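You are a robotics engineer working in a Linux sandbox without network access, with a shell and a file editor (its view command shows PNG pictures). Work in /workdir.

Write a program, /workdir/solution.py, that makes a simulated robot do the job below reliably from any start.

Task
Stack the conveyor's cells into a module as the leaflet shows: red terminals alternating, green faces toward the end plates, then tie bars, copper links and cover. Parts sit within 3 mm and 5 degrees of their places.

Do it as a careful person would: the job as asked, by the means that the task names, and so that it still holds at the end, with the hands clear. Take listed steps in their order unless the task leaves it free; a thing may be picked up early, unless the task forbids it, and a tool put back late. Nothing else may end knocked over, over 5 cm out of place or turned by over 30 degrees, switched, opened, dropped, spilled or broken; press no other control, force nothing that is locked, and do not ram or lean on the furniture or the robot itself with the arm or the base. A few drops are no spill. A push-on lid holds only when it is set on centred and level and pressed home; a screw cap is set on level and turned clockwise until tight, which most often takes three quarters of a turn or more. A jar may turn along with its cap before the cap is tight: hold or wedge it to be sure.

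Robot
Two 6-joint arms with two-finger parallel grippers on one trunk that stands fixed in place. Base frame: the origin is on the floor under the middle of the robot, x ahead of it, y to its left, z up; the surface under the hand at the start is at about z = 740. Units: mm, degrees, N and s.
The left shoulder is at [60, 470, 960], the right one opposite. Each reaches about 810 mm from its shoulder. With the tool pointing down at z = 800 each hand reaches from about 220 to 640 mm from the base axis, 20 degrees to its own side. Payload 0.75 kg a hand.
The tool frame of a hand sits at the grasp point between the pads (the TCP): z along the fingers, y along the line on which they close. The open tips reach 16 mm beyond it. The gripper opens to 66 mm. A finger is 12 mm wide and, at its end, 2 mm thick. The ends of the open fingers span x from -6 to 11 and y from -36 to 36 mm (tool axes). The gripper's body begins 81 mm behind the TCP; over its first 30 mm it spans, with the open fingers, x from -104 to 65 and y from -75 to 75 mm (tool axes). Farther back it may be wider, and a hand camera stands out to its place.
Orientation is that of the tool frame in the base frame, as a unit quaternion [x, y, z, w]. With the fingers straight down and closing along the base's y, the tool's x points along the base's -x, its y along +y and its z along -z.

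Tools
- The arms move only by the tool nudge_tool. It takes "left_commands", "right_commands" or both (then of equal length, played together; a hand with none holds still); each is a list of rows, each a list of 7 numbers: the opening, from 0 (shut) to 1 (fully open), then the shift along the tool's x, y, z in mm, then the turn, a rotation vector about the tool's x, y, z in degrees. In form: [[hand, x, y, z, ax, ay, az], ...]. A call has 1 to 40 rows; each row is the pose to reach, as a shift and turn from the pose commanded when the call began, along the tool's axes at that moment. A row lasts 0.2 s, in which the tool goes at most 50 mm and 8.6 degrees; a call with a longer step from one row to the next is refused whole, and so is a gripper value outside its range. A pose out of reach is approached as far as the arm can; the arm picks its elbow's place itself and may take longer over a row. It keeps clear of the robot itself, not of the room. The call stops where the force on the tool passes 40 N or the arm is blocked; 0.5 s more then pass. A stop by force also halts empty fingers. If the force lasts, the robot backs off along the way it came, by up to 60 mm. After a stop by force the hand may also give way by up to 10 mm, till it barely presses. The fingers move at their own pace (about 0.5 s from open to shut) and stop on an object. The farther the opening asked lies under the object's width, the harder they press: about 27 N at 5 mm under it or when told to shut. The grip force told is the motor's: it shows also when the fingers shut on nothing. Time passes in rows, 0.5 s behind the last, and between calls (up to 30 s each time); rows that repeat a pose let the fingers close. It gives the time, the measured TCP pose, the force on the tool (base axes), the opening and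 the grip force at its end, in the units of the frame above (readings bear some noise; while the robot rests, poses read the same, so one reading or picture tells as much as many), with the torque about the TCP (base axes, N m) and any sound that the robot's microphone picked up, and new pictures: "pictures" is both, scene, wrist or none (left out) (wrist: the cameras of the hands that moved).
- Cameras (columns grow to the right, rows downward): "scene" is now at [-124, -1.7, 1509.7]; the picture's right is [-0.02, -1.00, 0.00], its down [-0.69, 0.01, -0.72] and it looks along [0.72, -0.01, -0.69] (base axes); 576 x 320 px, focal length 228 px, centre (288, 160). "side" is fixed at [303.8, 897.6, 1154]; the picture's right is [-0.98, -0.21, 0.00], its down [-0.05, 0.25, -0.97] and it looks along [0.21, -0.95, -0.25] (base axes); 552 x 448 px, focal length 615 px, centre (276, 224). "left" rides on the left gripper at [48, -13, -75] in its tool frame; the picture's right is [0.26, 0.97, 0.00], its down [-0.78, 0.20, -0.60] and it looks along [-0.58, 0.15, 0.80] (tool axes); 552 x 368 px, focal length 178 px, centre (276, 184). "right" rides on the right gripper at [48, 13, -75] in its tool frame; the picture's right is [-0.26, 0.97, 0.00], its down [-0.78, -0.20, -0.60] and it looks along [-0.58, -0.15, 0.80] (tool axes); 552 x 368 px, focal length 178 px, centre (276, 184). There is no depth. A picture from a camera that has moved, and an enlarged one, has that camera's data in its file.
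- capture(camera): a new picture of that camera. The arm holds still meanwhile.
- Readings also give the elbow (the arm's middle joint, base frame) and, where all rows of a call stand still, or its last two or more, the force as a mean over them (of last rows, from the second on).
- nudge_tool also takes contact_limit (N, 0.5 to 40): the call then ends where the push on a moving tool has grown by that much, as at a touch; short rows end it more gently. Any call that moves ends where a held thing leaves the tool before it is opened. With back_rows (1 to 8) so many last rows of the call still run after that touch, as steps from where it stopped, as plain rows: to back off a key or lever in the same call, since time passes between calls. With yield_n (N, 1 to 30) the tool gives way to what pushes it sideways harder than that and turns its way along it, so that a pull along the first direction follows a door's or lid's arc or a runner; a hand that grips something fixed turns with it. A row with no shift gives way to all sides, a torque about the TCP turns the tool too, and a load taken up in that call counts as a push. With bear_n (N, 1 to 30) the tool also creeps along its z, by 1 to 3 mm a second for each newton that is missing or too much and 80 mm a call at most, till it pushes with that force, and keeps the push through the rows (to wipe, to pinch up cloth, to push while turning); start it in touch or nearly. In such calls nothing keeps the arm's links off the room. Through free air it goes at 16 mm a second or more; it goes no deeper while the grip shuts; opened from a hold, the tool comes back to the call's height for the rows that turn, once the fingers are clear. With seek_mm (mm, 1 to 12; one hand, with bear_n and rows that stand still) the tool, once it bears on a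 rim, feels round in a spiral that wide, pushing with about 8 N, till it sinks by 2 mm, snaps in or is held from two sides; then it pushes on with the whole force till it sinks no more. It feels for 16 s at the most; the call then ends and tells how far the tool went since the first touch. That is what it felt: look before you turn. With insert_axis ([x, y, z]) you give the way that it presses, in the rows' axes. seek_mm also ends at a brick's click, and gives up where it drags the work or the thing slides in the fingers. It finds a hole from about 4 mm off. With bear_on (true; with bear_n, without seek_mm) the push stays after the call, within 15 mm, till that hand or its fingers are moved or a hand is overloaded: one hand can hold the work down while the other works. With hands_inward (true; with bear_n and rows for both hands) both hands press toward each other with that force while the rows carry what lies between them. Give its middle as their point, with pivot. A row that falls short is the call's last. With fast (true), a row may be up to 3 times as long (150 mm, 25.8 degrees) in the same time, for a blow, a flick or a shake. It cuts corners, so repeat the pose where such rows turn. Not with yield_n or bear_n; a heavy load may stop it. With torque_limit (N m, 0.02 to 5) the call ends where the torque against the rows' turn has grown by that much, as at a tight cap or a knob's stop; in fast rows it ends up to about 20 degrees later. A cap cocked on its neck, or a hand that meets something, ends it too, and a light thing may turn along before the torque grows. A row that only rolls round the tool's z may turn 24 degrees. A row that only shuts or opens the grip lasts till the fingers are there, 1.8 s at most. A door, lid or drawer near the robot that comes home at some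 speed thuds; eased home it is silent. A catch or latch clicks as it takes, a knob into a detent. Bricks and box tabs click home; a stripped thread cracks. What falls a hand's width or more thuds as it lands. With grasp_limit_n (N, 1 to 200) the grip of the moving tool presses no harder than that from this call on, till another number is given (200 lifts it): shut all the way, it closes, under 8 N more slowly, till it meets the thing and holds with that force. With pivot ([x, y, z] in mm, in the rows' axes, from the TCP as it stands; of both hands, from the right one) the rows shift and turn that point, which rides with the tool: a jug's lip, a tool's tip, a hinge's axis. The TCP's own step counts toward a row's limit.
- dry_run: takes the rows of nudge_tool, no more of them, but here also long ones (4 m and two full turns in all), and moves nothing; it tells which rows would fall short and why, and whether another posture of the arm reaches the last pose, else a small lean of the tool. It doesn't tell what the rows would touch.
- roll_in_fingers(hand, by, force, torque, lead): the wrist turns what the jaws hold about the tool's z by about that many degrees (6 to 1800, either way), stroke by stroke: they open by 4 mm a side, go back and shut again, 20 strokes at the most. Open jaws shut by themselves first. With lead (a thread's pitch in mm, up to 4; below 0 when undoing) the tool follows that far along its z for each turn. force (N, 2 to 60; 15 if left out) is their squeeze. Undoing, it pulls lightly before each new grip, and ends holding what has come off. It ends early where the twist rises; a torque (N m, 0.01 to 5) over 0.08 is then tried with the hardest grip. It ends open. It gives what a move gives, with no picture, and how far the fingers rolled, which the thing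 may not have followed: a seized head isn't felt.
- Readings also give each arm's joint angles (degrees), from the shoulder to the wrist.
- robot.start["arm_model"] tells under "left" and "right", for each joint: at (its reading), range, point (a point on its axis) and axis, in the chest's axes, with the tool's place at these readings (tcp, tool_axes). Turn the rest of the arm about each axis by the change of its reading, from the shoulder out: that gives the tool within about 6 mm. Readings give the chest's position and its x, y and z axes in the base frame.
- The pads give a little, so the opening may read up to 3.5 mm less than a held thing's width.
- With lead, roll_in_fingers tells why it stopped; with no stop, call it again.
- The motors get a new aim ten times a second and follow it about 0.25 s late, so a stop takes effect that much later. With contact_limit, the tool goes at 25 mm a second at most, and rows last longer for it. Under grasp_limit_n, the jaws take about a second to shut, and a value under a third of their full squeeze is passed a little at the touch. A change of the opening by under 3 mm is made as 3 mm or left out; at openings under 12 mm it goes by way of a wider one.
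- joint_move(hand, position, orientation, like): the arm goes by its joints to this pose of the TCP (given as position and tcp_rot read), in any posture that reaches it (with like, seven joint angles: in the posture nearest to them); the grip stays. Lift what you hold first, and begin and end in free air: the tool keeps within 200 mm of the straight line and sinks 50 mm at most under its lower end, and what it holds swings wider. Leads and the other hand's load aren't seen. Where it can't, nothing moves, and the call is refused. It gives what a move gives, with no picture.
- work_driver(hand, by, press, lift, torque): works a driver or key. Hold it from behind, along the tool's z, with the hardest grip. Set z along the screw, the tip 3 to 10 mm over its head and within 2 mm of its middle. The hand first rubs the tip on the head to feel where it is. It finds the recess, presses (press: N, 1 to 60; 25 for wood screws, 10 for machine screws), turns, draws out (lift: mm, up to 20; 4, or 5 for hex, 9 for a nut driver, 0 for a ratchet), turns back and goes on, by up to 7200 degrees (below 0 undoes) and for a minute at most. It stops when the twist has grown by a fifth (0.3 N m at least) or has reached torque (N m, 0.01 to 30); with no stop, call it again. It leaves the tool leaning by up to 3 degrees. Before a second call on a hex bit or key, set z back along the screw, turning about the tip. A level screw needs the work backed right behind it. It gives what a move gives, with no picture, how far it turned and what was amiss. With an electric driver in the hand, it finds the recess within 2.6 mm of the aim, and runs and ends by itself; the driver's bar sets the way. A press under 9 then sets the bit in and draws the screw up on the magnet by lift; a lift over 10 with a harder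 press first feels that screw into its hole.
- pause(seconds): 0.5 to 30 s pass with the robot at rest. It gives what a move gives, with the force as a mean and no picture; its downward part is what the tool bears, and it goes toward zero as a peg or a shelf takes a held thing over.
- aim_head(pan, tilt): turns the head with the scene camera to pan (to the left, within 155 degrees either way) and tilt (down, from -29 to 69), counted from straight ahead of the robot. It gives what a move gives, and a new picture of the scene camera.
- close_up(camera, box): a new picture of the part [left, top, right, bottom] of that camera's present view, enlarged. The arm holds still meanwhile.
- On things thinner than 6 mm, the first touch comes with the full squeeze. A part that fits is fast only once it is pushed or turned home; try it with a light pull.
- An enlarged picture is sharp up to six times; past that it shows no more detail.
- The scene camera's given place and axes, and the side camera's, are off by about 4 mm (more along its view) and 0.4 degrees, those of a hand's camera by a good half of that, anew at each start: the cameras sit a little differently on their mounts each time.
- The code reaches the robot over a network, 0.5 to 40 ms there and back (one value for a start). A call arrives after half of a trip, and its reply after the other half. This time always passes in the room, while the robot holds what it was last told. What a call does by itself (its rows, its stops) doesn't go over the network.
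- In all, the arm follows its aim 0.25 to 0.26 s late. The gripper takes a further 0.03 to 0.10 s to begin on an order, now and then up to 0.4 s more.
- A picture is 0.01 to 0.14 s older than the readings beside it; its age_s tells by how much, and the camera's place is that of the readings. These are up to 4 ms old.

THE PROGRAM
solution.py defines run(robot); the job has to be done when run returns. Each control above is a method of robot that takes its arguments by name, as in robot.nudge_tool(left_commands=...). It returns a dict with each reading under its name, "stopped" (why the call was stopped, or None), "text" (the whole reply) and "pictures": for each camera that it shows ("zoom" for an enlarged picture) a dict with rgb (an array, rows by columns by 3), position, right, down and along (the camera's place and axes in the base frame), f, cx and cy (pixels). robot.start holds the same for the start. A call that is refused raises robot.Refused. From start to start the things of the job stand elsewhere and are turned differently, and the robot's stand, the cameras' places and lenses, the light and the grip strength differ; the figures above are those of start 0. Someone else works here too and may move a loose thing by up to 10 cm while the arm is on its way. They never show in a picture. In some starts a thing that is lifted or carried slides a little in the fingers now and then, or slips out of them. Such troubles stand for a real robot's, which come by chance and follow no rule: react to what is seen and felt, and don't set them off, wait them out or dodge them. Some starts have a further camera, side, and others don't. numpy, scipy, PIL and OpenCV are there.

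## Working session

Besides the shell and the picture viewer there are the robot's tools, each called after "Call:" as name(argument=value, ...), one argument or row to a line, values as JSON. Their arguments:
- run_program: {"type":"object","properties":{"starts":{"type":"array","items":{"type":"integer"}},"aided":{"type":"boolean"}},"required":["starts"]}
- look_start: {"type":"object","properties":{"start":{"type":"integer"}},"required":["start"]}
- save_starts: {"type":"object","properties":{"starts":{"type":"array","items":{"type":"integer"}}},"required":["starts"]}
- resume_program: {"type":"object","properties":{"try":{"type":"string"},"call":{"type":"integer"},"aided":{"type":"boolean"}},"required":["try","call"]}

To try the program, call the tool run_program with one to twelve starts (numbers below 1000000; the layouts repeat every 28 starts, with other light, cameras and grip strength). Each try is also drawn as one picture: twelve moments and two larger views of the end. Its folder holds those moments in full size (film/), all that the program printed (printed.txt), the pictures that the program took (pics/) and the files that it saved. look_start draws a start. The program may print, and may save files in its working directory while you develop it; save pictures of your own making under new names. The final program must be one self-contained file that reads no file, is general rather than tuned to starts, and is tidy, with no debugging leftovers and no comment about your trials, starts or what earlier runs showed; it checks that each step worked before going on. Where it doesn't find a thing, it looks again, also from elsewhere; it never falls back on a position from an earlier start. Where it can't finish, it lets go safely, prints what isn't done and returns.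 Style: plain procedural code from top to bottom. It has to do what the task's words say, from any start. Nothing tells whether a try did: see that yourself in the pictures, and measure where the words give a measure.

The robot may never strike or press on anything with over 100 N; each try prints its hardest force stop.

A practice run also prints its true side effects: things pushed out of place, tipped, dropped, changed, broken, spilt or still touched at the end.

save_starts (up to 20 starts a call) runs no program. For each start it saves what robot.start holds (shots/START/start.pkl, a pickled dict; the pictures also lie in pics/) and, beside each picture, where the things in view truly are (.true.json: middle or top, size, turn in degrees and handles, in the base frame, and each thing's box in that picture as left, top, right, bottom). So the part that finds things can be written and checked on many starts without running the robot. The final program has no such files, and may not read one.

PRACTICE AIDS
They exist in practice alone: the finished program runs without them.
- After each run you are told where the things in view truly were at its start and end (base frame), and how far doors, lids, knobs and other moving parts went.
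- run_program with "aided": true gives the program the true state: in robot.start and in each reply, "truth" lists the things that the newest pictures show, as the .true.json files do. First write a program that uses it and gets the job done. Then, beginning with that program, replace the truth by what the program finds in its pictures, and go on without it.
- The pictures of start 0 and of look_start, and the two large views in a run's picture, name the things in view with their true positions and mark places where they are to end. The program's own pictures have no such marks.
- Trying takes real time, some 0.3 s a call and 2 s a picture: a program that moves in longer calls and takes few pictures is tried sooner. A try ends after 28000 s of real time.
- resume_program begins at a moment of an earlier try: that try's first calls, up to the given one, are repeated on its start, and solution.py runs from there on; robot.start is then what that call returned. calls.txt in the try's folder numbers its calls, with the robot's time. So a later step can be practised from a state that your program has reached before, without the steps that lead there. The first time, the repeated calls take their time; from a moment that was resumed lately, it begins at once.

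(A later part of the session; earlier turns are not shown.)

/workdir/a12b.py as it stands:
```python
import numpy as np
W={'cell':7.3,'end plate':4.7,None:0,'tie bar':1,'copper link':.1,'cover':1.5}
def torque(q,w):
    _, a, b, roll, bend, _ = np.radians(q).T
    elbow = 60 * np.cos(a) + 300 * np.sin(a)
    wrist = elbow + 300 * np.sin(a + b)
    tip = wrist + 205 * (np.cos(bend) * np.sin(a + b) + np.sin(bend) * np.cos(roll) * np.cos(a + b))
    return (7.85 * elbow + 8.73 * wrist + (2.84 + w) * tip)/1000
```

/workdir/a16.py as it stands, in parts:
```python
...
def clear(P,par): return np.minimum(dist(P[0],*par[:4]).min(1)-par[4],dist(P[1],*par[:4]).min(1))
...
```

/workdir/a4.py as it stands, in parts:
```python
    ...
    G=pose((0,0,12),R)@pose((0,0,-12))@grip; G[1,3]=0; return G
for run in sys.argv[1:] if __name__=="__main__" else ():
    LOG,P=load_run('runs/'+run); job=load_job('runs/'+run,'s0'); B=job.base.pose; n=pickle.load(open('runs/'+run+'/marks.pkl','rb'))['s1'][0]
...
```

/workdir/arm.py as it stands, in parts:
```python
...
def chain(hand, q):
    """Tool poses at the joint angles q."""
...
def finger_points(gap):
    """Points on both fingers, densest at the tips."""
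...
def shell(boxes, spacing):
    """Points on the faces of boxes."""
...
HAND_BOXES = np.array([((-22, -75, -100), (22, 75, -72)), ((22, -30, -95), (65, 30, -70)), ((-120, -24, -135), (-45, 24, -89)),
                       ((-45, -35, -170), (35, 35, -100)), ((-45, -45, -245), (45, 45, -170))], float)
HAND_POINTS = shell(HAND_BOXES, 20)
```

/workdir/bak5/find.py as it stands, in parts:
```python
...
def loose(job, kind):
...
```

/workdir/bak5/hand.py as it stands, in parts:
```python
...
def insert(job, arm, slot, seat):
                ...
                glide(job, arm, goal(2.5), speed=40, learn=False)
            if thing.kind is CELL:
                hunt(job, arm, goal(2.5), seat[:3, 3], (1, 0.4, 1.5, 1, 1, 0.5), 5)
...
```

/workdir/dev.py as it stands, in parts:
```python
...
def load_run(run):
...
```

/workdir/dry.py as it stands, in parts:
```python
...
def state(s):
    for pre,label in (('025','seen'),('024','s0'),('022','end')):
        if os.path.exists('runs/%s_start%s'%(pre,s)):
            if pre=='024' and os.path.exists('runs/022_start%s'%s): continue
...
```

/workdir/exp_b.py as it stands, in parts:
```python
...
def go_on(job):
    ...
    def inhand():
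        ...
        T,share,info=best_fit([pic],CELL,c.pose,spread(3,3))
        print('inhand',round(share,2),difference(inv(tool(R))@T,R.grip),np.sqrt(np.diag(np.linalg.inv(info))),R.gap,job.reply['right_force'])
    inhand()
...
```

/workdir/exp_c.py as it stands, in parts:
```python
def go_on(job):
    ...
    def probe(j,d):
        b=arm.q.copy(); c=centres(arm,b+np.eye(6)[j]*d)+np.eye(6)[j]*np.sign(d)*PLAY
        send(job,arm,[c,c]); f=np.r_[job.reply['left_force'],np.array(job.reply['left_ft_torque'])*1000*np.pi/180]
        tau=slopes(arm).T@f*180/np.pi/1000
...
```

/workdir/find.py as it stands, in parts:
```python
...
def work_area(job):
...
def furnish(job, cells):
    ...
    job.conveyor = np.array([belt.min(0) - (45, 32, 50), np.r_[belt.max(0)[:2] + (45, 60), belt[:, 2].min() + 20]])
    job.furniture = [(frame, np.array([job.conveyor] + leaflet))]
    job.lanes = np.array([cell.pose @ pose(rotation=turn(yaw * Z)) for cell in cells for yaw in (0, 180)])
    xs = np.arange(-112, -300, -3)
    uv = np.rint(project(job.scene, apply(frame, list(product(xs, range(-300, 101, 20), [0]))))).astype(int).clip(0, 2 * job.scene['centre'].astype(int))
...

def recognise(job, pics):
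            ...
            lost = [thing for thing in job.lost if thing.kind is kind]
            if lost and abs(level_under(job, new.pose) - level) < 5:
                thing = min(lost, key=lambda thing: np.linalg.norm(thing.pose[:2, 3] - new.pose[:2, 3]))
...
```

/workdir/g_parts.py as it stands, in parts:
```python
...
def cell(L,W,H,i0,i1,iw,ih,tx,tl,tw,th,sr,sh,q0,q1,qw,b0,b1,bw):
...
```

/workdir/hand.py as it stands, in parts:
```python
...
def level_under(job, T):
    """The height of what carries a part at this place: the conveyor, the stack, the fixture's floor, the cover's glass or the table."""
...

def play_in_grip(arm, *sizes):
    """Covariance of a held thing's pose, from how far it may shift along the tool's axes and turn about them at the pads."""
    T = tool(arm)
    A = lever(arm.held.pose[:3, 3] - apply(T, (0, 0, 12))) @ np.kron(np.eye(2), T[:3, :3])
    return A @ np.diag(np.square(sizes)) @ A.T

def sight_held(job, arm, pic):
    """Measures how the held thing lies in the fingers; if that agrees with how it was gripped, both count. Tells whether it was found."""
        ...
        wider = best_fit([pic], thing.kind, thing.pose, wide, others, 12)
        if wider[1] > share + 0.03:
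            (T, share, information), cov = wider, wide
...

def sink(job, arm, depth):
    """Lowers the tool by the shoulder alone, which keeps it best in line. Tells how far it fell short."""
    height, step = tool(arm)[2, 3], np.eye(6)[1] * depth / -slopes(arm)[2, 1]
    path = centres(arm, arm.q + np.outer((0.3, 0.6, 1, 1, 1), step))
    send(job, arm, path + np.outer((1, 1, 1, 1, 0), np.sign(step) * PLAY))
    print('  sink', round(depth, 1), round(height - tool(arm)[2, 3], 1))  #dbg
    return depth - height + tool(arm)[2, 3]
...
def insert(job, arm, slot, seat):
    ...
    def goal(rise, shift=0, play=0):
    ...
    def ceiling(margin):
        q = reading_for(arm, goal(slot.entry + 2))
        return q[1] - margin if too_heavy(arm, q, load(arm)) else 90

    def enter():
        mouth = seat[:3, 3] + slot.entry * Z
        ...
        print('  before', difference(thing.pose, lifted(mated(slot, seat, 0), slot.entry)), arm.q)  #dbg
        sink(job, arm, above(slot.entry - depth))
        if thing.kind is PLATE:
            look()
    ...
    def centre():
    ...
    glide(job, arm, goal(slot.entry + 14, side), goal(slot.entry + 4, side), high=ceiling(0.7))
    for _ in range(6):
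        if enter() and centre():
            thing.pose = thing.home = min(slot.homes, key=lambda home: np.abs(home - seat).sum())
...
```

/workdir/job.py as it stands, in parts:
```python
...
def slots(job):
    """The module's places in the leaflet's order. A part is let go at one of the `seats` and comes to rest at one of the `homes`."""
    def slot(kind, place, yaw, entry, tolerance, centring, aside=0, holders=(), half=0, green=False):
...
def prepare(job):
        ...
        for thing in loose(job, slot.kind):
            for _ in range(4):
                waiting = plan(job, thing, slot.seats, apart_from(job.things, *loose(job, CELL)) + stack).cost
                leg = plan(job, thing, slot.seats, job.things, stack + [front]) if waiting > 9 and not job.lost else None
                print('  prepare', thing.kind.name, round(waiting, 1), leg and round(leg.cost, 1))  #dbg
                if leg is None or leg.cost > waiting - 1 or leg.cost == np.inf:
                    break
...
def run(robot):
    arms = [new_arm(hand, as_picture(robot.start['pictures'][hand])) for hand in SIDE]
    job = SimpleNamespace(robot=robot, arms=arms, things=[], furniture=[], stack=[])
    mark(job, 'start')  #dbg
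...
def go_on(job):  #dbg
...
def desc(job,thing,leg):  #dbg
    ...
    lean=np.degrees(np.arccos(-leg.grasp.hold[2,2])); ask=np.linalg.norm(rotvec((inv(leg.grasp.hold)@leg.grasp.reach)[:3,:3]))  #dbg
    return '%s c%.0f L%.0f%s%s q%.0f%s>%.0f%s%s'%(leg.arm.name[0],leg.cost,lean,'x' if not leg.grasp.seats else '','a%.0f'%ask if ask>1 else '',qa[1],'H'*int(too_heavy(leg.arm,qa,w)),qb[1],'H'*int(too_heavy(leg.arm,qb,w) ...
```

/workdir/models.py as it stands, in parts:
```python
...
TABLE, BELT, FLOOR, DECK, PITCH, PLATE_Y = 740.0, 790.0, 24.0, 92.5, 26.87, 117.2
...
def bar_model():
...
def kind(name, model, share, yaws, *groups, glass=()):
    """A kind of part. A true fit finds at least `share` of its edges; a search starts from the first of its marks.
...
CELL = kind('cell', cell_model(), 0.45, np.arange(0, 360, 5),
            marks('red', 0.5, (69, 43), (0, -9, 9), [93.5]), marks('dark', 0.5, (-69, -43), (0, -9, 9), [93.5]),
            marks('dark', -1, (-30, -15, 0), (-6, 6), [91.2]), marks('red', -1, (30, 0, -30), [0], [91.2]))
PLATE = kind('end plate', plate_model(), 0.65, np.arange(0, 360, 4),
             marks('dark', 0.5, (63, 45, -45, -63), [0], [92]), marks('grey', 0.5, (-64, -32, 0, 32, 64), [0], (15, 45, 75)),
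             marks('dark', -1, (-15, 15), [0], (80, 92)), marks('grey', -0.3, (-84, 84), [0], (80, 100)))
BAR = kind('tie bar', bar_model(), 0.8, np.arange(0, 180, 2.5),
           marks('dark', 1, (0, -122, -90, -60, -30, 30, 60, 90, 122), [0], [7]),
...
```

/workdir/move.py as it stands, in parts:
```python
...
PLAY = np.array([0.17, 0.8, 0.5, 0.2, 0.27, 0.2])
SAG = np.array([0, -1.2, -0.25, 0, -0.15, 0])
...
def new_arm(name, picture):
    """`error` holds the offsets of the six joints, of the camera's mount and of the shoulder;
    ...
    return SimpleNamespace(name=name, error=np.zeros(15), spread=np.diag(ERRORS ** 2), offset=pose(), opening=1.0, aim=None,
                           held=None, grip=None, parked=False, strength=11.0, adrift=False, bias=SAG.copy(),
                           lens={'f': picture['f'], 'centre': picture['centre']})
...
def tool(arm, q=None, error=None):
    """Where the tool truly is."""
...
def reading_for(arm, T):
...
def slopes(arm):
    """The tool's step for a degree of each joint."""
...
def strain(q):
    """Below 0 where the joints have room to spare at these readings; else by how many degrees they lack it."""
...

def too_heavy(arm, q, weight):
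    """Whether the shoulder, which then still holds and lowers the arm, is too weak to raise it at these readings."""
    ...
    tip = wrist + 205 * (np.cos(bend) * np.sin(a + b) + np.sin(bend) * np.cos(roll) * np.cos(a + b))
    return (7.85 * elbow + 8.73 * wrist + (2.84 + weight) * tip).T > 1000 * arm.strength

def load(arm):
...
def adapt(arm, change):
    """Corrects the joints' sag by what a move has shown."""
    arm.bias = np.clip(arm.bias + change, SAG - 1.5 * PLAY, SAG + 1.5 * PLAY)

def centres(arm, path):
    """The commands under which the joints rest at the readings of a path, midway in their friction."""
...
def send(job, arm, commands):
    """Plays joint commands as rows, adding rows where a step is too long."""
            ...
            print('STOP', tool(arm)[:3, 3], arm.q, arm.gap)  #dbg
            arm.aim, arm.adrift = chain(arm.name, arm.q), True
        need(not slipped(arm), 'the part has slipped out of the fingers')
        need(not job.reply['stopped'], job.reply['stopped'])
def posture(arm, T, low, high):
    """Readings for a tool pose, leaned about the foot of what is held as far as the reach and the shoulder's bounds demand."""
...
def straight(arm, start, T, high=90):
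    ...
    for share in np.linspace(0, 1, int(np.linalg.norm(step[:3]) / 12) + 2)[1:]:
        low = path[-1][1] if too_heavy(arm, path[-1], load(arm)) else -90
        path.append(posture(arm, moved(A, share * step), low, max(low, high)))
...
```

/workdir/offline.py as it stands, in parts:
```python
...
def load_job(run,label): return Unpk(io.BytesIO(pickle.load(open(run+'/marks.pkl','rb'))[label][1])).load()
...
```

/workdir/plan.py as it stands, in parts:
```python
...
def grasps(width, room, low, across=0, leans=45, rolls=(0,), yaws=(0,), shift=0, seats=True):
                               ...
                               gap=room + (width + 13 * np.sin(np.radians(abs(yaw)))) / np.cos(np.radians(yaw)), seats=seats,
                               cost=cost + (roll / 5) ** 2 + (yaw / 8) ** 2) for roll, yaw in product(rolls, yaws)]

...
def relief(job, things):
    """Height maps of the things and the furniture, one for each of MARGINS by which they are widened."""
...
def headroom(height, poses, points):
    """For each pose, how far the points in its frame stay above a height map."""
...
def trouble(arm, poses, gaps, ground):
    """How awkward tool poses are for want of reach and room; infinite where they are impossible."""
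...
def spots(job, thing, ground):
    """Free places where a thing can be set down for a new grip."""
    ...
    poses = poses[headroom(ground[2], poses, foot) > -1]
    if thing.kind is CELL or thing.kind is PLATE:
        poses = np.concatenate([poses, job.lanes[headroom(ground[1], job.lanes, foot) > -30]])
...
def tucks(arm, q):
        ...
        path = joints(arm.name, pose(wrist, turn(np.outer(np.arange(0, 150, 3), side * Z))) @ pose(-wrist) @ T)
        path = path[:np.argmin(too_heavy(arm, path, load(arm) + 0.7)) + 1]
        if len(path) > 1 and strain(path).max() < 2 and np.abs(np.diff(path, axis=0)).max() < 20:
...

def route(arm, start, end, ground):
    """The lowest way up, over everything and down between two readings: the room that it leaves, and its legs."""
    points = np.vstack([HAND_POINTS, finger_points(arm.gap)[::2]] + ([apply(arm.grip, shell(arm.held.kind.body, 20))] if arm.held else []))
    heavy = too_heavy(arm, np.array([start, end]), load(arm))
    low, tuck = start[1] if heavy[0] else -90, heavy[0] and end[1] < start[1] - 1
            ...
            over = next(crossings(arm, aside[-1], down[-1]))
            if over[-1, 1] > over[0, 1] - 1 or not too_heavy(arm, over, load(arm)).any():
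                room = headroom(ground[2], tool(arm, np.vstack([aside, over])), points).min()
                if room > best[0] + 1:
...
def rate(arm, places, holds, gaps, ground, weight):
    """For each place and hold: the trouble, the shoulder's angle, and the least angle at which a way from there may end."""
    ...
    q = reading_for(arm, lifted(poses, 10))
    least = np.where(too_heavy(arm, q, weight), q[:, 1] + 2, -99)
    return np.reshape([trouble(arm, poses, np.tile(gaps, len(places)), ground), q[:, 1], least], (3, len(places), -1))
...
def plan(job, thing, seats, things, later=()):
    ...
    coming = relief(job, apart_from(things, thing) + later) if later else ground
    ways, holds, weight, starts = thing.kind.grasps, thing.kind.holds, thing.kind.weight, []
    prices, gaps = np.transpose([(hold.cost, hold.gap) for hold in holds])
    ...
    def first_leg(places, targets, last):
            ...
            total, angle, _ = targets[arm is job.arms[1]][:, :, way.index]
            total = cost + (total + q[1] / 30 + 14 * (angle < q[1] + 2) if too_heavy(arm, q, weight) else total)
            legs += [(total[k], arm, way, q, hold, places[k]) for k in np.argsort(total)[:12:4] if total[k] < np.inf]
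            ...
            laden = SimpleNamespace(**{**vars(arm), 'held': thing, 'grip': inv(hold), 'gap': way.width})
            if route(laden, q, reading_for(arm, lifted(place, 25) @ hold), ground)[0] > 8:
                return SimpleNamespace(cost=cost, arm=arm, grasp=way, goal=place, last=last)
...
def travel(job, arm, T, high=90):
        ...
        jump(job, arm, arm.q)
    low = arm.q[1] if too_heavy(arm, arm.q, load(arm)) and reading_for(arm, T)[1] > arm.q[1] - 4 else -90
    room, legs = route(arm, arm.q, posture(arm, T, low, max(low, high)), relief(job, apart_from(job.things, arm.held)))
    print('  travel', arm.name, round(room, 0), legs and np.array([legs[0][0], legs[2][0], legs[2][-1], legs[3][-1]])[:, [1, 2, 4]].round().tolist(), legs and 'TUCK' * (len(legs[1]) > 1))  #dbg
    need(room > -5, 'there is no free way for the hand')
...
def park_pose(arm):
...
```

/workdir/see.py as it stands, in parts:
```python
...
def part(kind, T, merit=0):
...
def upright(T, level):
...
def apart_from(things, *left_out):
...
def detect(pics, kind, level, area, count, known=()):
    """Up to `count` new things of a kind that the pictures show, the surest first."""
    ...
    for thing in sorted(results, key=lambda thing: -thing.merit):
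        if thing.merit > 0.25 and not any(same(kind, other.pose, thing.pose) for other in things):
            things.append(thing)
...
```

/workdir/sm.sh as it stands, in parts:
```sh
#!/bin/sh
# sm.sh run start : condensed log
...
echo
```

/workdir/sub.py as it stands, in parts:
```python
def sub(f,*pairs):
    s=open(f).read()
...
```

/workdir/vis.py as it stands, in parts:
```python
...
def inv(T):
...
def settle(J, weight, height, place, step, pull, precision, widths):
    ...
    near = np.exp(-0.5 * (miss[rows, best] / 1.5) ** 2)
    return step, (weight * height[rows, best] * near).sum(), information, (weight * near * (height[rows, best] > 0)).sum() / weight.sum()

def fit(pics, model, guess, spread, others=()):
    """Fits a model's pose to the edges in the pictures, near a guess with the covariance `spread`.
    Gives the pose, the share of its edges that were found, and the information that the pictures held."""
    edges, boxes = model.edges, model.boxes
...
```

```bash
cd /workdir
python3 - <<'E'
from sub import sub
sub('vis.py',("(weight * near * (height[rows, best] > 0)).sum() / weight.sum()","(weight * near * (height[rows, best] > 0)).sum() / (weight.sum() + 5)"),
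 ("Gives the pose, the share of its edges that were found, and","Gives the pose, the share of its edges that were found (less where few are in view), and"))
sub('models.py',("bar_model(), 0.8,","bar_model(), 0.78,"))
sub('move.py',("strength=11.0, ",""),
 ("+ (2.84 + weight) * tip).T > 1000 * arm.strength","+ (2.84 + weight) * tip).T > 11300"),
 ("def too_heavy(arm, q, weight):","def too_heavy(q, weight):"),
 ("too_heavy(arm, path[-1], load(arm))","too_heavy(path[-1], load(arm))"),
 ("too_heavy(arm, arm.q, load(arm))","too_heavy(arm.q, load(arm))"),
 ('''    """Corrects the joints' sag by what a move has shown."""
    arm.bias = np.clip(arm.bias + change, SAG - 1.5 * PLAY, SAG + 1.5 * PLAY)
''','''    """Corrects the joints' sag by what a move has shown. More than friction explains means that the commanded pose has drifted."""
    arm.adrift |= (np.abs(arm.bias + change - SAG) > 2 * PLAY).any()
    arm.bias = np.clip(arm.bias + change, SAG - 1.5 * PLAY, SAG + 1.5 * PLAY)
'''),
 ("""            arm.aim, arm.adrift = chain(arm.name, arm.q), True
""","""            for each in job.arms:
                each.aim, each.adrift = chain(each.name, each.q), True
"""))
sub('plan.py',
 ("cost=cost + (roll / 5) ** 2 + (yaw / 8) ** 2)","yaw=abs(yaw), cost=cost + (roll / 5) ** 2 + (yaw / (5 if across else 8)) ** 2)"),
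 ("    if thing.kind is CELL or thing.kind is PLATE:","    if thing.kind is CELL:"),
 ("too_heavy(arm, path, load(arm) + 0.7)","too_heavy(path, load(arm) + 1)"),
 ("def route(arm, start, end, ground):\n    \"\"\"The lowest way up, over everything and down between two readings: the room that it leaves, and its legs.\"\"\"",
  "def route(arm, start, end, height, weight):\n    \"\"\"The lowest way up, over a height map and down between two readings: the room that it leaves, and its legs.\"\"\""),
 ("too_heavy(arm, np.array([start, end]), load(arm))","too_heavy(np.array([start, end]), weight)"),
 ("too_heavy(arm, over, load(arm))","too_heavy(over, weight)"),
 ("headroom(ground[2], tool(arm, np.vstack([aside, over])), points)","headroom(height, tool(arm, np.vstack([aside, over])), points)"),
 ("np.where(too_heavy(arm, q, weight)","np.where(too_heavy(q, weight)"),
 ("ways, holds, weight, starts = thing.kind.grasps, thing.kind.holds, thing.kind.weight, []","ways, holds, weight, starts = thing.kind.grasps, thing.kind.holds, thing.kind.weight + 0.5, []"),
 ("if too_heavy(arm, q, weight) else total","if too_heavy(q, weight) else total"),
 ("@ hold), ground)[0] > 8","@ hold), ground[2], weight)[0] > 8"),
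 ("too_heavy(arm, arm.q, load(arm))","too_heavy(arm.q, load(arm))"),
 ("""    room, legs = route(arm, arm.q, posture(arm, T, low, max(low, high)), relief(job, apart_from(job.things, arm.held)))
""","""    for height in relief(job, apart_from(job.things, arm.held))[:0:-1]:
        room, legs = route(arm, arm.q, posture(arm, T, low, max(low, high)), height, load(arm))
        if room > 0:
            break
"""))
sub('find.py',
 ("""    job.furniture = [(frame, np.array([job.conveyor] + leaflet))]
    job.lanes = np.array([cell.pose @ pose(rotation=turn(yaw * Z)) for cell in cells for yaw in (0, 180)])
""","""    job.furniture.append((frame, np.array([job.conveyor] + leaflet)))
    row = [cell.pose[1, 3] for cell in cells]
    lanes = [cell.pose @ pose((x, 0, 0), turn(yaw * Z)) for cell in cells for x in range(-75, 76, 25) for yaw in (0, 180)]
    job.lanes = np.array([lane for lane in lanes if min(row) - 5 < lane[1, 3] < max(row) + 5])
"""),
 ("            if lost and abs(level_under","            if lost and new.merit > 0.55 and abs(level_under"))
sub('job.py',("furniture=[], stack","furniture=[(pose(), np.array([ROBOT_DECK]))], stack"),
 ("too_heavy(leg.arm,qa,w)","too_heavy(qa,w+.5)"),("too_heavy(leg.arm,qb,w)","too_heavy(qb,w+.5)"))
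sub('arm.py',("HAND_POINTS = shell(HAND_BOXES, 20)","HAND_POINTS = shell(HAND_BOXES, 20)\nROBOT_DECK = ((0, -600, 0), (185, 600, 850))"))
sub('hand.py',
 ('''def play_in_grip(arm, *sizes):
    """Covariance of a held thing's pose, from how far it may shift along the tool's axes and turn about them at the pads."""''',
  '''def play_in_grip(arm, *sizes):
    """Covariance of a held thing's pose, from how far it may shift along the tool's axes and turn about them at the pads.
    It may also slide down, and stay askew if it was taken so."""'''),
 ("    return A @ np.diag(np.square(sizes)) @ A.T\n","    return A @ np.diag(np.square(sizes)) @ A.T + spread((0, 0, 3), 0, 0.6 * min(arm.grasp.yaw, 15))\n"),
 ("if wider[1] > share + 0.03:","if wider[1] > share + 0.08:"),
 ('''def sink(job, arm, depth):
    """Lowers the tool by the shoulder alone, which keeps it best in line. Tells how far it fell short."""
    height, step = tool(arm)[2, 3], np.eye(6)[1] * depth / -slopes(arm)[2, 1]
    path = centres(arm, arm.q + np.outer((0.3, 0.6, 1, 1, 1), step))
    send(job, arm, path + np.outer((1, 1, 1, 1, 0), np.sign(step) * PLAY))
''','''def sink(job, arm, depth, wiggle=0):
    """Lowers the tool by the shoulder alone, which keeps it best in line. Tells how far it fell short.
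    With a wiggle, the wrist circles and the tool rolls to and fro by so many degrees, so that a caught end finds its way in."""
    height, step = tool(arm)[2, 3], np.eye(6)[1] * depth / -slopes(arm)[2, 1]
    rows = np.arange(1, 31 if wiggle else 5)
    swell = np.interp(rows, (0, 4, 8, 24, 30), (0, 0, 1, 1, 0)) * (wiggle > 0)
    waves = np.sin(2 * np.pi * (rows[:, None] / (6, 6, 6, 8, 8, 5) + (0, 0, 0, 0, 0.25, 0))) * (0, 0, 0, 0.65, 0.75, wiggle + PLAY[5])
    path = centres(arm, arm.q + np.outer(np.minimum(rows / (0.75 * len(rows)), 1), step))
    send(job, arm, np.vstack([path + np.sign(step) * PLAY + swell[:, None] * waves, path[-1]]))
'''),
 ("""    for _ in range(4):
        above = arm.held.pose[2, 3] - goal[2, 3]
        if sink(job, arm, np.clip(above, 1, 12) + 3) > 1.5 and arm.held.pose[2, 3] - goal[2, 3] < 4:
            break
""","""    stalls = 0
    for _ in range(5):
        if stalls < 2 and sink(job, arm, np.clip(arm.held.pose[2, 3] - goal[2, 3], 1, 12) + 3) > 1.5:
            stalls += 1 + (arm.held.pose[2, 3] - goal[2, 3] < 4)
"""),
 ("too_heavy(arm, q, load(arm)) else 90","too_heavy(q, load(arm) + 1) else 90"),
 ("    def enter():","    def enter(wiggle):"),
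 ("        sink(job, arm, above(slot.entry - depth))\n","        sink(job, arm, above(slot.entry - depth), wiggle)\n"),
 ("""    for _ in range(6):
        if enter() and centre():""","""    for count in range(6):
        if enter(np.degrees(2 / thing.kind.edges[:, 0].max()) * (count > 0 or thing.kind is PLATE)) and centre():"""))
E
grep -n "too_heavy" *.py | grep -v "^solution\|^a[0-9]\|^sim_\|^fake\|^exp" | cut -c1-150
```

```text
hand.py:203:        return q[1] - margin if too_heavy(q, load(arm) + 1) else 90
job.py:168:    return '%s c%.0f L%.0f%s%s q%.0f%s>%.0f%s%s'%(leg.arm.name[0],leg.cost,lean,'x' if not leg.grasp.seats else '','a%.0f'%ask if ask>1 els
move.py:64:def too_heavy(q, weight):
move.py:135:        low = path[-1][1] if too_heavy(path[-1], load(arm)) else -90
move.py:183:        cost[(steps[:, 1] < 0) & too_heavy(arm.q, load(arm)) | (strain(arm.q + steps) > max(4, strain(arm.q)))] = np.inf
plan.py:116:        path = path[:np.argmin(too_heavy(path, load(arm) + 1)) + 1]
plan.py:123:    heavy = too_heavy(np.array([start, end]), weight)
plan.py:131:            if over[-1, 1] > over[0, 1] - 1 or not too_heavy(over, weight).any():
plan.py:143:    least = np.where(too_heavy(q, weight), q[:, 1] + 2, -99)
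plan.py:176:            total = cost + (total + q[1] / 30 + 14 * (angle < q[1] + 2) if too_heavy(q, weight) else total)
plan.py:201:    low = arm.q[1] if too_heavy(arm.q, load(arm)) and reading_for(arm, T)[1] > arm.q[1] - 4 else -90
```

```bash
cd /workdir && python3 - <<'E'
from sub import sub
sub('hand.py',("""        if stalls < 2 and sink(job, arm, np.clip(arm.held.pose[2, 3] - goal[2, 3], 1, 12) + 3) > 1.5:
            stalls += 1 + (arm.held.pose[2, 3] - goal[2, 3] < 4)
""","""        stalls += sink(job, arm, np.clip(arm.held.pose[2, 3] - goal[2, 3], 1, 12) + 3) > 1.5
        if stalls > (arm.held.pose[2, 3] - goal[2, 3] > 4):
            break
"""),("np.degrees(2 / thing","np.degrees(2.5 / thing"))
E
cat > a18.py <<'E'
"""replays sight_held for x grasps of plates"""
from offline import *
import glob,re
for run in sorted(glob.glob('runs/027_start*')+glob.glob('runs/026_start*')):
    LOG,P=load_run(run); last=None
    for p in P:
        h=p.get('held')
        if not(h and h[0]=='end plate' and p['gap']>18): last=None; continue
        if last is None:
            thing=part(PLATE,p['tool']@h[1]); arm=new_arm(p['tag'],p); arm.held=thing; arm.grip=arm.gripped=h[1]; arm.grasp=SimpleNamespace(yaw=10*(p['gap']>22.2)); print(run[5:],end=' ')
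        arm.q,arm.error,arm.gap=p['q'],p['error'],p['gap']; thing.pose=tool(arm)@arm.grip; last=1
        job=SimpleNamespace(things=[thing]); T0=thing.pose
        sight_held(job,arm,p); print('      tilt %.1f'%np.degrees(np.arccos(thing.pose[2,2])),'shift',difference(thing.pose,T0)[:3])
E
python3 a18.py | cut -c1-140 | paste - - | sed -E 's/ +/ /g'
```

```text
026_start6 held 0.84 [ 0.3 -1.02 0.09 -7.5 0.29 6.2 ] [0.31 1.51 1.22 0.75 0.24 0.31] 4 22.6	 tilt 2.7 shift [-0.03 1.45 -0.55]
 held 0.8 [ 0.78 -1.74 -0.05 -7.07 0.46 6.32] [1.28 0.75 1.14 0.48 0.55 0.28] 3 22.6	 tilt 0.7 shift [0.45 0.44 0.47]
026_start8 held 0.75 [ 1.52 -1.95 4.65 0.08 1.42 0.76] [0.74 0.83 1.43 0.32 0.41 0.16] 8 21.8	 tilt 1.1 shift [ 2.64 1.14 -2.87]
 held 0.74 [ 1.62 -1.88 3.73 0.18 1.53 0.76] [0.81 0.59 1.28 0.33 0.33 0.14] 8 21.8	 tilt 0.3 shift [ 0.16 -0.34 0.55]
026_start8 held 0.8 [-0.62 -0.72 0.86 -0.07 0.23 0.27] [0.48 1.37 1.19 0.7 0.32 0.51] 0 21.8	 tilt 1.9 shift [ 0.15 0.81 -1.14]
 held 0.75 [ 0.01 -0.56 0.67 -0.05 0.49 0.21] [1.48 0.49 1.09 0.36 0.76 0.52] 1 21.8	 tilt 0.3 shift [0.11 0.01 0.18]
026_start9 held 0.81 [ 0.99 -0.05 0.01 -0.02 0.22 -0. ] [0.38 1.29 1.34 0.64 0.26 0.62] 0 21.8	 tilt 1.0 shift [0.6 0.21 0.56]
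 held 0.8 [ 1.37 -1.09 -0.84 0.16 0.42 0.63] [1.22 0.65 1.31 0.36 0.62 0.65] 1 21.8	 tilt 0.8 shift [-0.78 0.04 0.01]
026_start9 held 0.71 [-0.15 -0.22 0.07 -0.01 -0.21 0.19] [1.42 1.32 2.77 0.42 0.92 0.39] 0 21.8	 tilt 0.4 shift [0.2 0.31 0.43]
 held 0.69 [ 1.56 -0.1 2.14 -0.01 1.54 0.09] [1.11 1.57 2.91 0.91 0.37 0.38] 3 21.8	 tilt 1.0 shift [ 0.8 -0.34 -3.34]
027_start11 held 0.87 [-0.4 0.68 2.07 6.75 0.54 -5.75] [0.44 0.74 0.72 0.48 0.18 0.16] 4 22.4	 tilt 3.2 shift [ 1.35 -0.47 -1.77]
 held 0.82 [ 5.27 -0.27 8.54 -0.39 5. 0.56] [0.35 1.14 1.18 0.57 0.21 0.26] 105 21.8	 tilt 13.8 shift [-8.57 -0.52 -2. ]
027_start12 held 0.76 [ 1.41 0.36 3.04 -0.03 1.65 -0.04] [0.63 0.85 1.36 0.36 0.34 0.15] 7 21.8	 tilt 0.4 shift [ 1.35 -0.42 -2.21]
 held 0.79 [ 0.36 0.78 2.71 -0.02 1.11 -0.36] [0.72 0.92 1.51 0.34 0.38 0.16] 4 21.8	 tilt 0.5 shift [-0.61 -0.08 0.3 ]
027_start4 held 0.82 [ 0.26 -0.23 0.11 -0.05 -0.01 0.24] [0.43 1.3 1.14 0.64 0.3 0.56] 0 21.8	 tilt 2.6 shift [0.23 0.17 0.31]
 held 0.78 [ 0.54 -0.56 -0.19 0.13 0.05 0.34] [1.29 1.01 1.31 0.57 0.66 0.63] 0 21.8	 tilt 0.7 shift [0.11 0.15 0.18]
027_start4 held 0.81 [-2.38 -0.22 -3.49 0.2 -2.73 -0.09] [0.63 1.44 0.99 0.7 0.38 0.54] 24 21.8	 tilt 7.4 shift [-4.02 1.33 0.09]
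 held 0.84 [-0.71 0.88 0.72 0.08 -0.14 -0.5 ] [0.33 1.33 0.86 0.68 0.26 0.42] 0 21.8	 tilt 0.6 shift [ 0.25 -0.57 -0.5 ]
 held 0.83 [-0.25 0.74 0.43 0.08 -0.04 -0.47] [0.33 1.33 0.84 0.68 0.26 0.41] 0 21.8	 tilt 0.7 shift [-0.02 0.03 0.32]
 held 0.74 [-4.32 -0.04 -3.19 -0.02 -3.18 0.2 ] [0.45 1.71 1.23 0.82 0.4 0.5 ] 29 21.8	 tilt 3.3 shift [-5.02 1.04 -2.11]
027_start4 held 0.85 [-0.44 -0.77 1.35 8.51 0.27 -6.38] [0.31 1.19 1.04 0.54 0.24 0.25] 5 22.4	 tilt 3.0 shift [ 0.76 0.18 -1.29]
 held 0.85 [ 2.54 0.17 4.8 7.44 2.39 -6.24] [0.33 1.09 1.09 0.54 0.2 0.28] 57 22.2	 tilt 6.7 shift [ 4.49 -1.12 0.13]
027_start5 held 0.8 [ 1.56 -0.98 0.7 -0.02 0.83 0.7 ] [1.1 0.69 1.01 0.35 0.62 0.22] 1 21.7	 tilt 1.1 shift [ 0.51 0.42 -0.02]
 held 0.79 [ 0.93 -0.92 0.13 -0.02 0.53 0.65] [1.27 0.82 1.06 0.42 0.7 0.23] 0 21.7	 tilt 0.5 shift [ 0.49 -0.08 0.14]
027_start5 held 0.88 [-0.23 0.42 -0.59 5.24 -0.61 -7.52] [0.74 1.04 1.1 0.58 0.42 0.17] 4 22.4	 tilt 1.2 shift [ 0.16 -0.27 0.66]
 held 0.79 [ 1.61 -0.28 1.64 -0.54 1.51 0.9 ] [0.61 1.02 1.5 0.63 0.35 0.19] 6 21.7	 tilt 3.9 shift [-0.67 0.19 -1.83]
```

```bash
cd /workdir && cat > a19.py <<'E'
"""replays the part detection of the survey"""
from offline import *
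import glob,sys
for run in sorted(glob.glob('runs/027_start*')+glob.glob('runs/025_start*'))[int(sys.argv[1])::2]:
    job=load_job(run,'seen'); LOG,P=pickle.load(open(run+'/log.pkl','rb')); P=[p for p in P if p['tag']=='scene'][:4]
    for p in P: p['rgb']=cv2.imdecode(p['png'],1); p['smooth']=cv2.GaussianBlur(p['rgb'].astype(np.float32),(0,0),0.8)
    old=job.things; job.things=[job.base]; out=[]
    for kind,count in PARTS:
        found=detect(P[1:4],kind,BELT if kind is CELL else TABLE,work_area(job),count+1,job.things); job.things+=found[:count]
        out.append('%s %d/%d %.2f%s'%(kind.name[-5:],len(found[:count]),sum(t.kind is kind for t in old),min([t.merit for t in found[:count]]+[9]),' +%.2f'%found[-1].merit if len(found)>count else ''))
    print(run[5:],' | '.join(out),flush=True)
E
(python3 a19.py 0 > tmp/a19_0.txt 2>&1 & python3 a19.py 1 > tmp/a19_1.txt 2>&1; wait); cat tmp/a19_?.txt; ls -d runs/022_* runs/025_* | tr '\n' ' '
```

```text
025_start10 cell 8/8 0.55 | plate 2/2 0.78 | cover 1/1 0.81 | e bar 2/2 0.95 |  link 7/7 0.92
025_start14 cell 8/8 0.55 | plate 2/2 0.80 | cover 1/1 0.81 | e bar 2/2 0.96 |  link 7/7 0.91
025_start17 cell 8/8 0.57 | plate 2/2 0.86 | cover 1/1 0.80 | e bar 2/2 0.95 |  link 7/7 0.93
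025_start20 cell 7/7 0.50 | plate 2/2 0.73 | cover 1/1 0.78 | e bar 2/2 0.94 |  link 6/6 0.92
025_start23 cell 8/8 0.50 | plate 2/2 0.87 | cover 1/1 0.80 | e bar 2/2 0.94 |  link 7/7 0.86
025_start8 cell 8/8 0.57 | plate 2/2 0.88 | cover 1/1 0.81 | e bar 2/2 0.96 |  link 7/7 0.92
027_start11 cell 8/8 0.47 | plate 2/2 0.86 | cover 1/1 0.80 | e bar 2/2 0.94 |  link 7/7 0.92
027_start4 cell 8/8 0.55 | plate 2/2 0.87 | cover 1/1 0.77 | e bar 2/2 0.93 |  link 7/7 0.92
025_start11 cell 8/8 0.50 | plate 2/2 0.86 | cover 1/1 0.79 | e bar 2/2 0.93 |  link 7/7 0.90
025_start16 cell 8/8 0.46 | plate 2/2 0.79 | cover 1/1 0.78 | e bar 2/2 0.94 |  link 7/7 0.90
025_start18 cell 8/8 0.59 | plate 2/2 0.77 +0.45 | cover 1/1 0.82 | e bar 2/2 0.96 |  link 7/7 0.88
025_start22 cell 8/8 0.49 | plate 2/2 0.90 | cover 1/1 0.79 | e bar 2/2 0.94 +0.65 |  link 7/7 0.88
025_start25 cell 8/8 0.54 | plate 2/2 0.90 | cover 1/1 0.81 | e bar 2/2 0.96 |  link 7/7 0.93
025_start9 cell 8/8 0.50 | plate 2/2 0.84 | cover 1/1 0.79 | e bar 2/2 0.94 |  link 7/7 0.92
027_start12 cell 8/8 0.57 | plate 2/2 0.86 | cover 1/1 0.79 | e bar 2/2 0.95 |  link 7/7 0.91
027_start5 cell 8/8 0.48 | plate 2/2 0.78 | cover 1/1 0.81 | e bar 2/2 0.96 +0.75 |  link 7/7 0.76
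runs/022_start1 runs/022_start12 runs/022_start13 runs/022_start15 runs/022_start19 runs/022_start2 runs/022_start21 runs/022_start24 runs/022_start26 runs/022_start4 runs/022_start6 runs/022_start7 runs/025_start10 runs/025_start11 runs/025_start14 runs/025_start16 runs/025_start17 runs/025_start18 runs/025_start20 runs/025_start22 runs/025_start23 runs/025_start25 runs/025_start8 runs/025_start9 
```

```bash
cd /workdir && python3 - <<'E'
from sub import sub
sub('find.py',("            if lost and new.merit > 0.55 and abs(level_under","            if lost and abs(level_under"))
sub('see.py',("if thing.merit > 0.25 and","if thing.merit > 0.9 * kind.share and"))
E
cat > sim.py <<'E'
"""kinematic simulation of go_on on surveyed states: sim.py start[:seed]..."""
import sys, os, contextlib, traceback
from offline import *
import job as J, find as F, hand as H, plan as PL, move as M
from a12b import torque
MODS=(J,F,H,PL,M)
def patch(name,f):
    for m in MODS:
        if hasattr(m,name): setattr(m,name,f)
def state(s,rng):
    for pre,label in (('027','seen'),('025','seen'),('022','end'),('024','s0')):
        if os.path.exists('runs/%s_start%s'%(pre,s)):
            job=load_job('runs/%s_start%s'%(pre,s),label); break
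    for t in job.things:
        t.failures=[]; t.moved=False; t.green=bool(t.green)
        if t.kind is CELL: t.pose[2,3]=BELT
    job.robot=SimpleNamespace(Refused=KeyboardInterrupt); job.lost=[]; job.searched=True; job.greens=2; job.slots=slots(job); job.stack=[]
    job.conveyor=job.furniture[0][1][0]; job.furniture.append((pose(),np.array([ROBOT_DECK])))
    cells=loose(job,CELL); row = [cell.pose[1, 3] for cell in cells]
    lanes = [cell.pose @ pose((x, 0, 0), turn(yaw * Z)) for cell in cells for x in range(-75, 76, 25) for yaw in (0, 180)]
    job.lanes = np.array([lane for lane in lanes if min(row) - 5 < lane[1, 3] < max(row) + 5])
    if pre=='022': job.table[0,0]=-193
    for a in job.arms:
        a.error=rng.normal(size=15)*np.r_[.7,.6,.6,1.6,1,1.6,0,0,0,0,0,0,4,4,2]; a.true=SAG+PLAY*rng.normal(size=6)*0.4; a.limit=rng.uniform(11.4,12.2)
        a.offset=pose(); a.q=reading_for(a,park_pose(a)); a.parked=True; a.held=None; a.gap=66; a.bias=SAG.copy(); a.adrift=False
    job.floor=None; job.rng=rng; job.calls=0; job.rows=0; job.worst=99; job.reply={'left_force':0,'right_force':0,'left_finger_force':0,'right_finger_force':0}
    return job
def note(job,reply=None):
    for arm in job.arms:
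        if arm.held: arm.held.pose=tool(arm)@arm.grip
def send(job,arm,commands):
    commands=np.array(commands); noise=job.rng.normal(size=6)*JITTER*0.8; job.calls+=1+len(commands)//40; job.rows+=len(commands); path=[]
    sag=centres(SimpleNamespace(**{**vars(arm),'bias':arm.true}),commands)-commands
    for c,s in zip(commands,sag):
        q=np.clip(arm.q,c-s+noise-PLAY,c-s+noise+PLAY)
        if q[1]<arm.q[1] and torque(q*[1,0,1,1,1,1]+[0,arm.q[1],0,0,0,0],load(arm))>arm.limit: q[1]=arm.q[1]
        if arm.held and job.floor is not None:
            below=job.floor-(tool(arm,q)@arm.grip)[2,3]
            if below>0: q[1]+=below/slopes(arm)[2,1]
        arm.q=q; path.append(q)
    if strain(np.array(path)).max()>6: print('STRAIN',np.array(path)[strain(np.array(path)).argmax()].round())
    if len(commands)>12 and job.floor is None:
        height=relief(job,apart_from(job.things,arm.held))[0]; T=tool(arm,np.array(path))
        room=headroom(height,T,np.vstack([HAND_POINTS,finger_points(arm.gap)[::2]]))
        if arm.held: room=np.minimum(room,headroom(height,T,apply(arm.grip,shell(arm.held.kind.body,20))))
        if room[3:-4].min()<0: print('HIT',room.round().tolist())
    note(job)
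def jump(job,arm,q): arm.q=q.copy(); arm.adrift=False; return True
def set_gap(job,arm,gap): arm.opening=gap/66; arm.gap=gap if gap else job.width; job.calls+=1
def sight(job,arm,thing): arm.gap=arm.opening*66; thing.pose=moved(thing.pose,job.rng.normal(size=6)*(1.2,1.2,0.3,0,0,0.3)); return True
def sight_held(job,arm,pic):
    if job.rng.random()<0.05: arm.grip=inv(tool(arm))@lifted(arm.held.pose,-4); note(job)
    return True
real=dict(take=H.take,lower=H.lower,insert=H.insert)
def take(job,arm,thing,grasp): job.width=grasp.width; job.floor=None; arm.gap=grasp.gap; real['take'](job,arm,thing,grasp)
def lower(job,arm,goal):
    job.floor=goal[2,3]
    try: return real['lower'](job,arm,goal)
    finally: job.floor=None
def sight_module(job,arm,mates,points): job.floor=job.seat
def insert(job,arm,slot,seat):
    job.seat=seat[2,3]
    try: real['insert'](job,arm,slot,seat)
    finally: job.floor=None
def search(job):
    job.searched=True
    for t in job.lost: t.pose=upright(t.pose,level_under(job,t.pose))
    job.things+=job.lost; job.lost=[]
for n,f in dict(note=note,send=send,jump=jump,set_gap=set_gap,sight=sight,sight_held=sight_held,take=take,lower=lower,insert=insert,sight_module=sight_module,
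                search=search,inspect=lambda *a:True,wrist_picture=lambda *a:None).items(): patch(n,f)
J.LAST=20
if __name__=='__main__':
  for arg in sys.argv[1:]:
    s,seed=(arg+':0').split(':')[:2]; job=state(s,np.random.default_rng(int(seed)*100+int(s)))
    t0=time.time(); buf=io.StringIO(); LOG.clear()
    with contextlib.redirect_stdout(buf):
        try: J.go_on(job)
        except Exception: traceback.print_exc(file=buf); print('EXC')
    open('tmp/sim%s.txt'%arg,'w').write(buf.getvalue()); out=[]; n_=0
    for l in buf.getvalue().splitlines():
        if l.startswith('PLAN'):
            n_+=1; w=l.split(); n='C' if 'cell' in l else 'P' if 'plate' in l else 'B' if 'bar' in l else 'K' if 'link' in l else 'V'; last=n+':'+' '.join(w[1:5])
            if int(w[2][1:])>19: out.append(last)
        elif l.startswith(('NO','Not','EXC','carry:','set_down:','park:','give_up','lower:','HIT','STRAIN')): out.append('<%s> %s'%(last,l[:50]))
    print('**',arg,'%.0fs'%(time.time()-t0),len(job.stack),'legs',n_,'calls',job.calls,' | '.join(out)[:900],flush=True)
E
python3 -c "
from offline import *
import glob
print([round(load_job(r,'seen').base.merit,2) for r in glob.glob('runs/025_*')])"
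(timeout 560 python3 sim.py 12 5 0 > tmp/s0.txt 2>&1 & timeout 560 python3 sim.py 4 11 22 > tmp/s1.txt 2>&1; wait); cat tmp/s0.txt tmp/s1.txt
```

```text
[np.float64(0.73), np.float64(0.75), np.float64(0.72), np.float64(0.76), np.float64(0.73), np.float64(0.75), np.float64(0.7), np.float64(0.71), np.float64(0.73), np.float64(0.76), np.float64(0.73), np.float64(0.74)]
** 12 21s 7 legs 16 calls 235 <C:r c4 L8 q23>47Ht11/58> NO PLAN cell [599.35  18.83 790.  ] | <C:r c4 L8 q23>47Ht11/58> Not done, as these parts are missing: cell, cell, 
** 5 15s 20 legs 30 calls 553 <C:r c4 L8 q16>41Ht11/67> HIT [37.0, 64.0, 103.0, 130.0, 143.0, 144.0, 145.0
** 0 19s 20 legs 31 calls 596 
** 4 29s 20 legs 27 calls 457 <C:l c4 L8 q19>49Ht11/52> HIT [18.0, 48.0, 63.0, 64.0, 65.0, 67.0, 68.0, 69. | P:l c36 L60xa10 q51H>56H(-133,-41,0)
** 11 19s 20 legs 31 calls 553 P:r c26 L45x q46H>27(-177,-471,0) | <C:r c4 L8 q25>50Ht11/52> HIT [36.0, 63.0, 103.0, 130.0, 143.0, 143.0, 144.0
** 22 14s 20 legs 30 calls 538 
```

```bash
cd /workdir && grep -B2 HIT tmp/sim5.txt tmp/sim4.txt | cut -c1-330; cat > a14.py <<'E'
from sim import *
job=state('12',np.random.default_rng(12))
with contextlib.redirect_stdout(io.StringIO()): J.go_on(job)
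thing=[t for t in loose(job,CELL) if not t.green][0]
ground=relief(job,apart_from(job.things,thing))
for arm in job.arms:
    ways=CELL.grasps
    reaches = thing.pose @ np.array([way.reach for way in ways])
    costs = trouble(arm, reaches, np.array([way.gap for way in ways]), ground)
    q=reading_for(arm,reaches)
    for w,c,qq in sorted(zip(ways,costs,q),key=lambda x:x[2][1])[:400]:
        if c<np.inf: print(arm.name,'L%.0f'%np.degrees(np.arccos(-w.hold[2,2])),w.yaw,'%.1f %.1f'%(w.cost,c),qq.round())
    stops=spots(job,thing,ground)
    r=rate(arm,stops,CELL.holds,np.array([h.gap for h in CELL.holds]),ground,7.8)
    for i,j in zip(*np.nonzero((r[0]<np.inf)&(r[1]>57))):
        if np.degrees(np.arccos(-CELL.holds[j].hold[2,2]))>50 and stops[i,2,3]>780: print('   ',stops[i,:3,3].round(),j,r[:,i,j].round(1))
E
python3 a14.py | head -70
```

```text
tmp/sim5.txt-  gap 26.5 0 [-1.07 -0.51  0.67 -0.    0.07 -0.  ]
tmp/sim5.txt-  travel right 24.0 [[12.0, 115.0, 48.0], [2.0, 103.0, 70.0], [35.0, 53.0, 93.0], [38.0, 67.0, 77.0]] 
tmp/sim5.txt:HIT [37.0, 64.0, 103.0, 130.0, 143.0, 144.0, 145.0, 146.0, 147.0, 147.0, 148.0, 135.0, 135.0, 115.0, 90.0, 90.0, 89.0, 90.0, 90.0, 91.0, 117.0, 118.0, 118.0, 118.0, 118.0, 139.0, 139.0, 139.0, 152.0, 143.0, 89.0, 33.0, 31.0, 23.0, 24.0, 34.0, 33.0, 34.0, 31.0, 33.0, 35.0, 80.0, 79.0, 68.0, 47.0, 15.0, -6.0, -17.0, -
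--
tmp/sim4.txt-  gap 26.5 0 [ 0.13  0.85  0.58  0.02 -0.21  0.11]
tmp/sim4.txt-  travel left 22.0 [[18.0, 95.0, 69.0], [14.0, 88.0, 79.0], [44.0, 40.0, 96.0], [45.0, 53.0, 82.0]] 
tmp/sim4.txt:HIT [18.0, 48.0, 63.0, 64.0, 65.0, 67.0, 68.0, 69.0, 69.0, 70.0, 69.0, 69.0, 68.0, 67.0, 77.0, 74.0, 70.0, 61.0, 42.0, 14.0, -5.0, -14.0, -14.0, -14.0, -14.0]
left L45 10 14.6 1.9 [ 32.  57.  40.  35.  47. -66.]
left L60 10 19.9 1.4 [ 28.  58.  48.  63.  44. -88.]
    [599.  69. 790.] 16 [ 2.  61.2 63.2]
    [599.  69. 790.] 33 [ 2.  61.2 63.2]
    [599.  69. 790.] 0 [ 2.  61.2 63.2]
    [599.  69. 790.] 17 [ 2.  61.2 63.2]
    [599.  94. 790.] 15 [ 0.7 58.3 60.3]
    [599.  94. 790.] 16 [ 1.5 58.1 60.1]
    [599.  94. 790.] 32 [ 0.7 58.3 60.3]
    [599.  94. 790.] 33 [ 0.5 58.1 60.1]
    [599.  94. 790.] 0 [ 0.5 58.1 60.1]
    [599.  94. 790.] 1 [ 0.7 58.3 60.3]
    [599.  94. 790.] 17 [ 1.5 58.1 60.1]
    [599.  94. 790.] 18 [ 0.7 58.3 60.3]
    [600. 110. 790.] 16 [ 1.4 57.  59. ]
    [600. 110. 790.] 33 [ 0.4 57.  59. ]
    [600. 110. 790.] 0 [ 0.4 57.  59. ]
    [600. 110. 790.] 17 [ 1.4 57.  59. ]
right L45 20 19.3 1.3 [ 38.  60.  38.  26.  42. -48.]
right L45 20 12.5 1.3 [ 38.  60.  38.  26.  42. 132.]
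right L60 10 22.9 0.8 [ 33.  61.  44.  63.  42. -89.]
right L60 10 9.6 0.8 [33. 61. 44. 63. 42. 91.]
right L53 10 18.3 1.3 [ 34.  62.  37.  47.  45. -73.]
right L52 10 8.6 1.3 [ 34.  62.  37.  47.  45. 107.]
right L60 10 19.9 1.3 [ 32.  63.  39.  61.  46. -82.]
right L60 10 6.6 1.3 [32. 63. 39. 61. 46. 98.]
    [457. 135. 790.] 0 [ 0.7 59.2 61.2]
    [457. 135. 790.] 1 [ 1.6 61.9 63.9]
    [457. 135. 790.] 17 [ 1.7 59.2 61.2]
    [457. 135. 790.] 18 [ 1.6 61.9 63.9]
    [457. 135. 790.] 15 [ 1.6 61.9 63.9]
    [457. 135. 790.] 16 [ 1.7 59.2 61.2]
    [457. 135. 790.] 32 [ 1.6 61.9 63.9]
    [457. 135. 790.] 33 [ 0.7 59.2 61.2]
    [385. 184. 790.] 0 [ 0.4 57.2 59.2]
    [385. 184. 790.] 1 [ 0.7 59.7 61.7]
    [385. 184. 790.] 17 [ 1.4 57.2 59.2]
    [385. 184. 790.] 18 [ 0.7 59.7 61.7]
    [385. 184. 790.] 15 [ 0.7 59.7 61.7]
    [385. 184. 790.] 16 [ 1.4 57.2 59.2]
    [385. 184. 790.] 32 [ 0.7 59.7 61.7]
    [385. 184. 790.] 33 [ 0.4 57.2 59.2]
```

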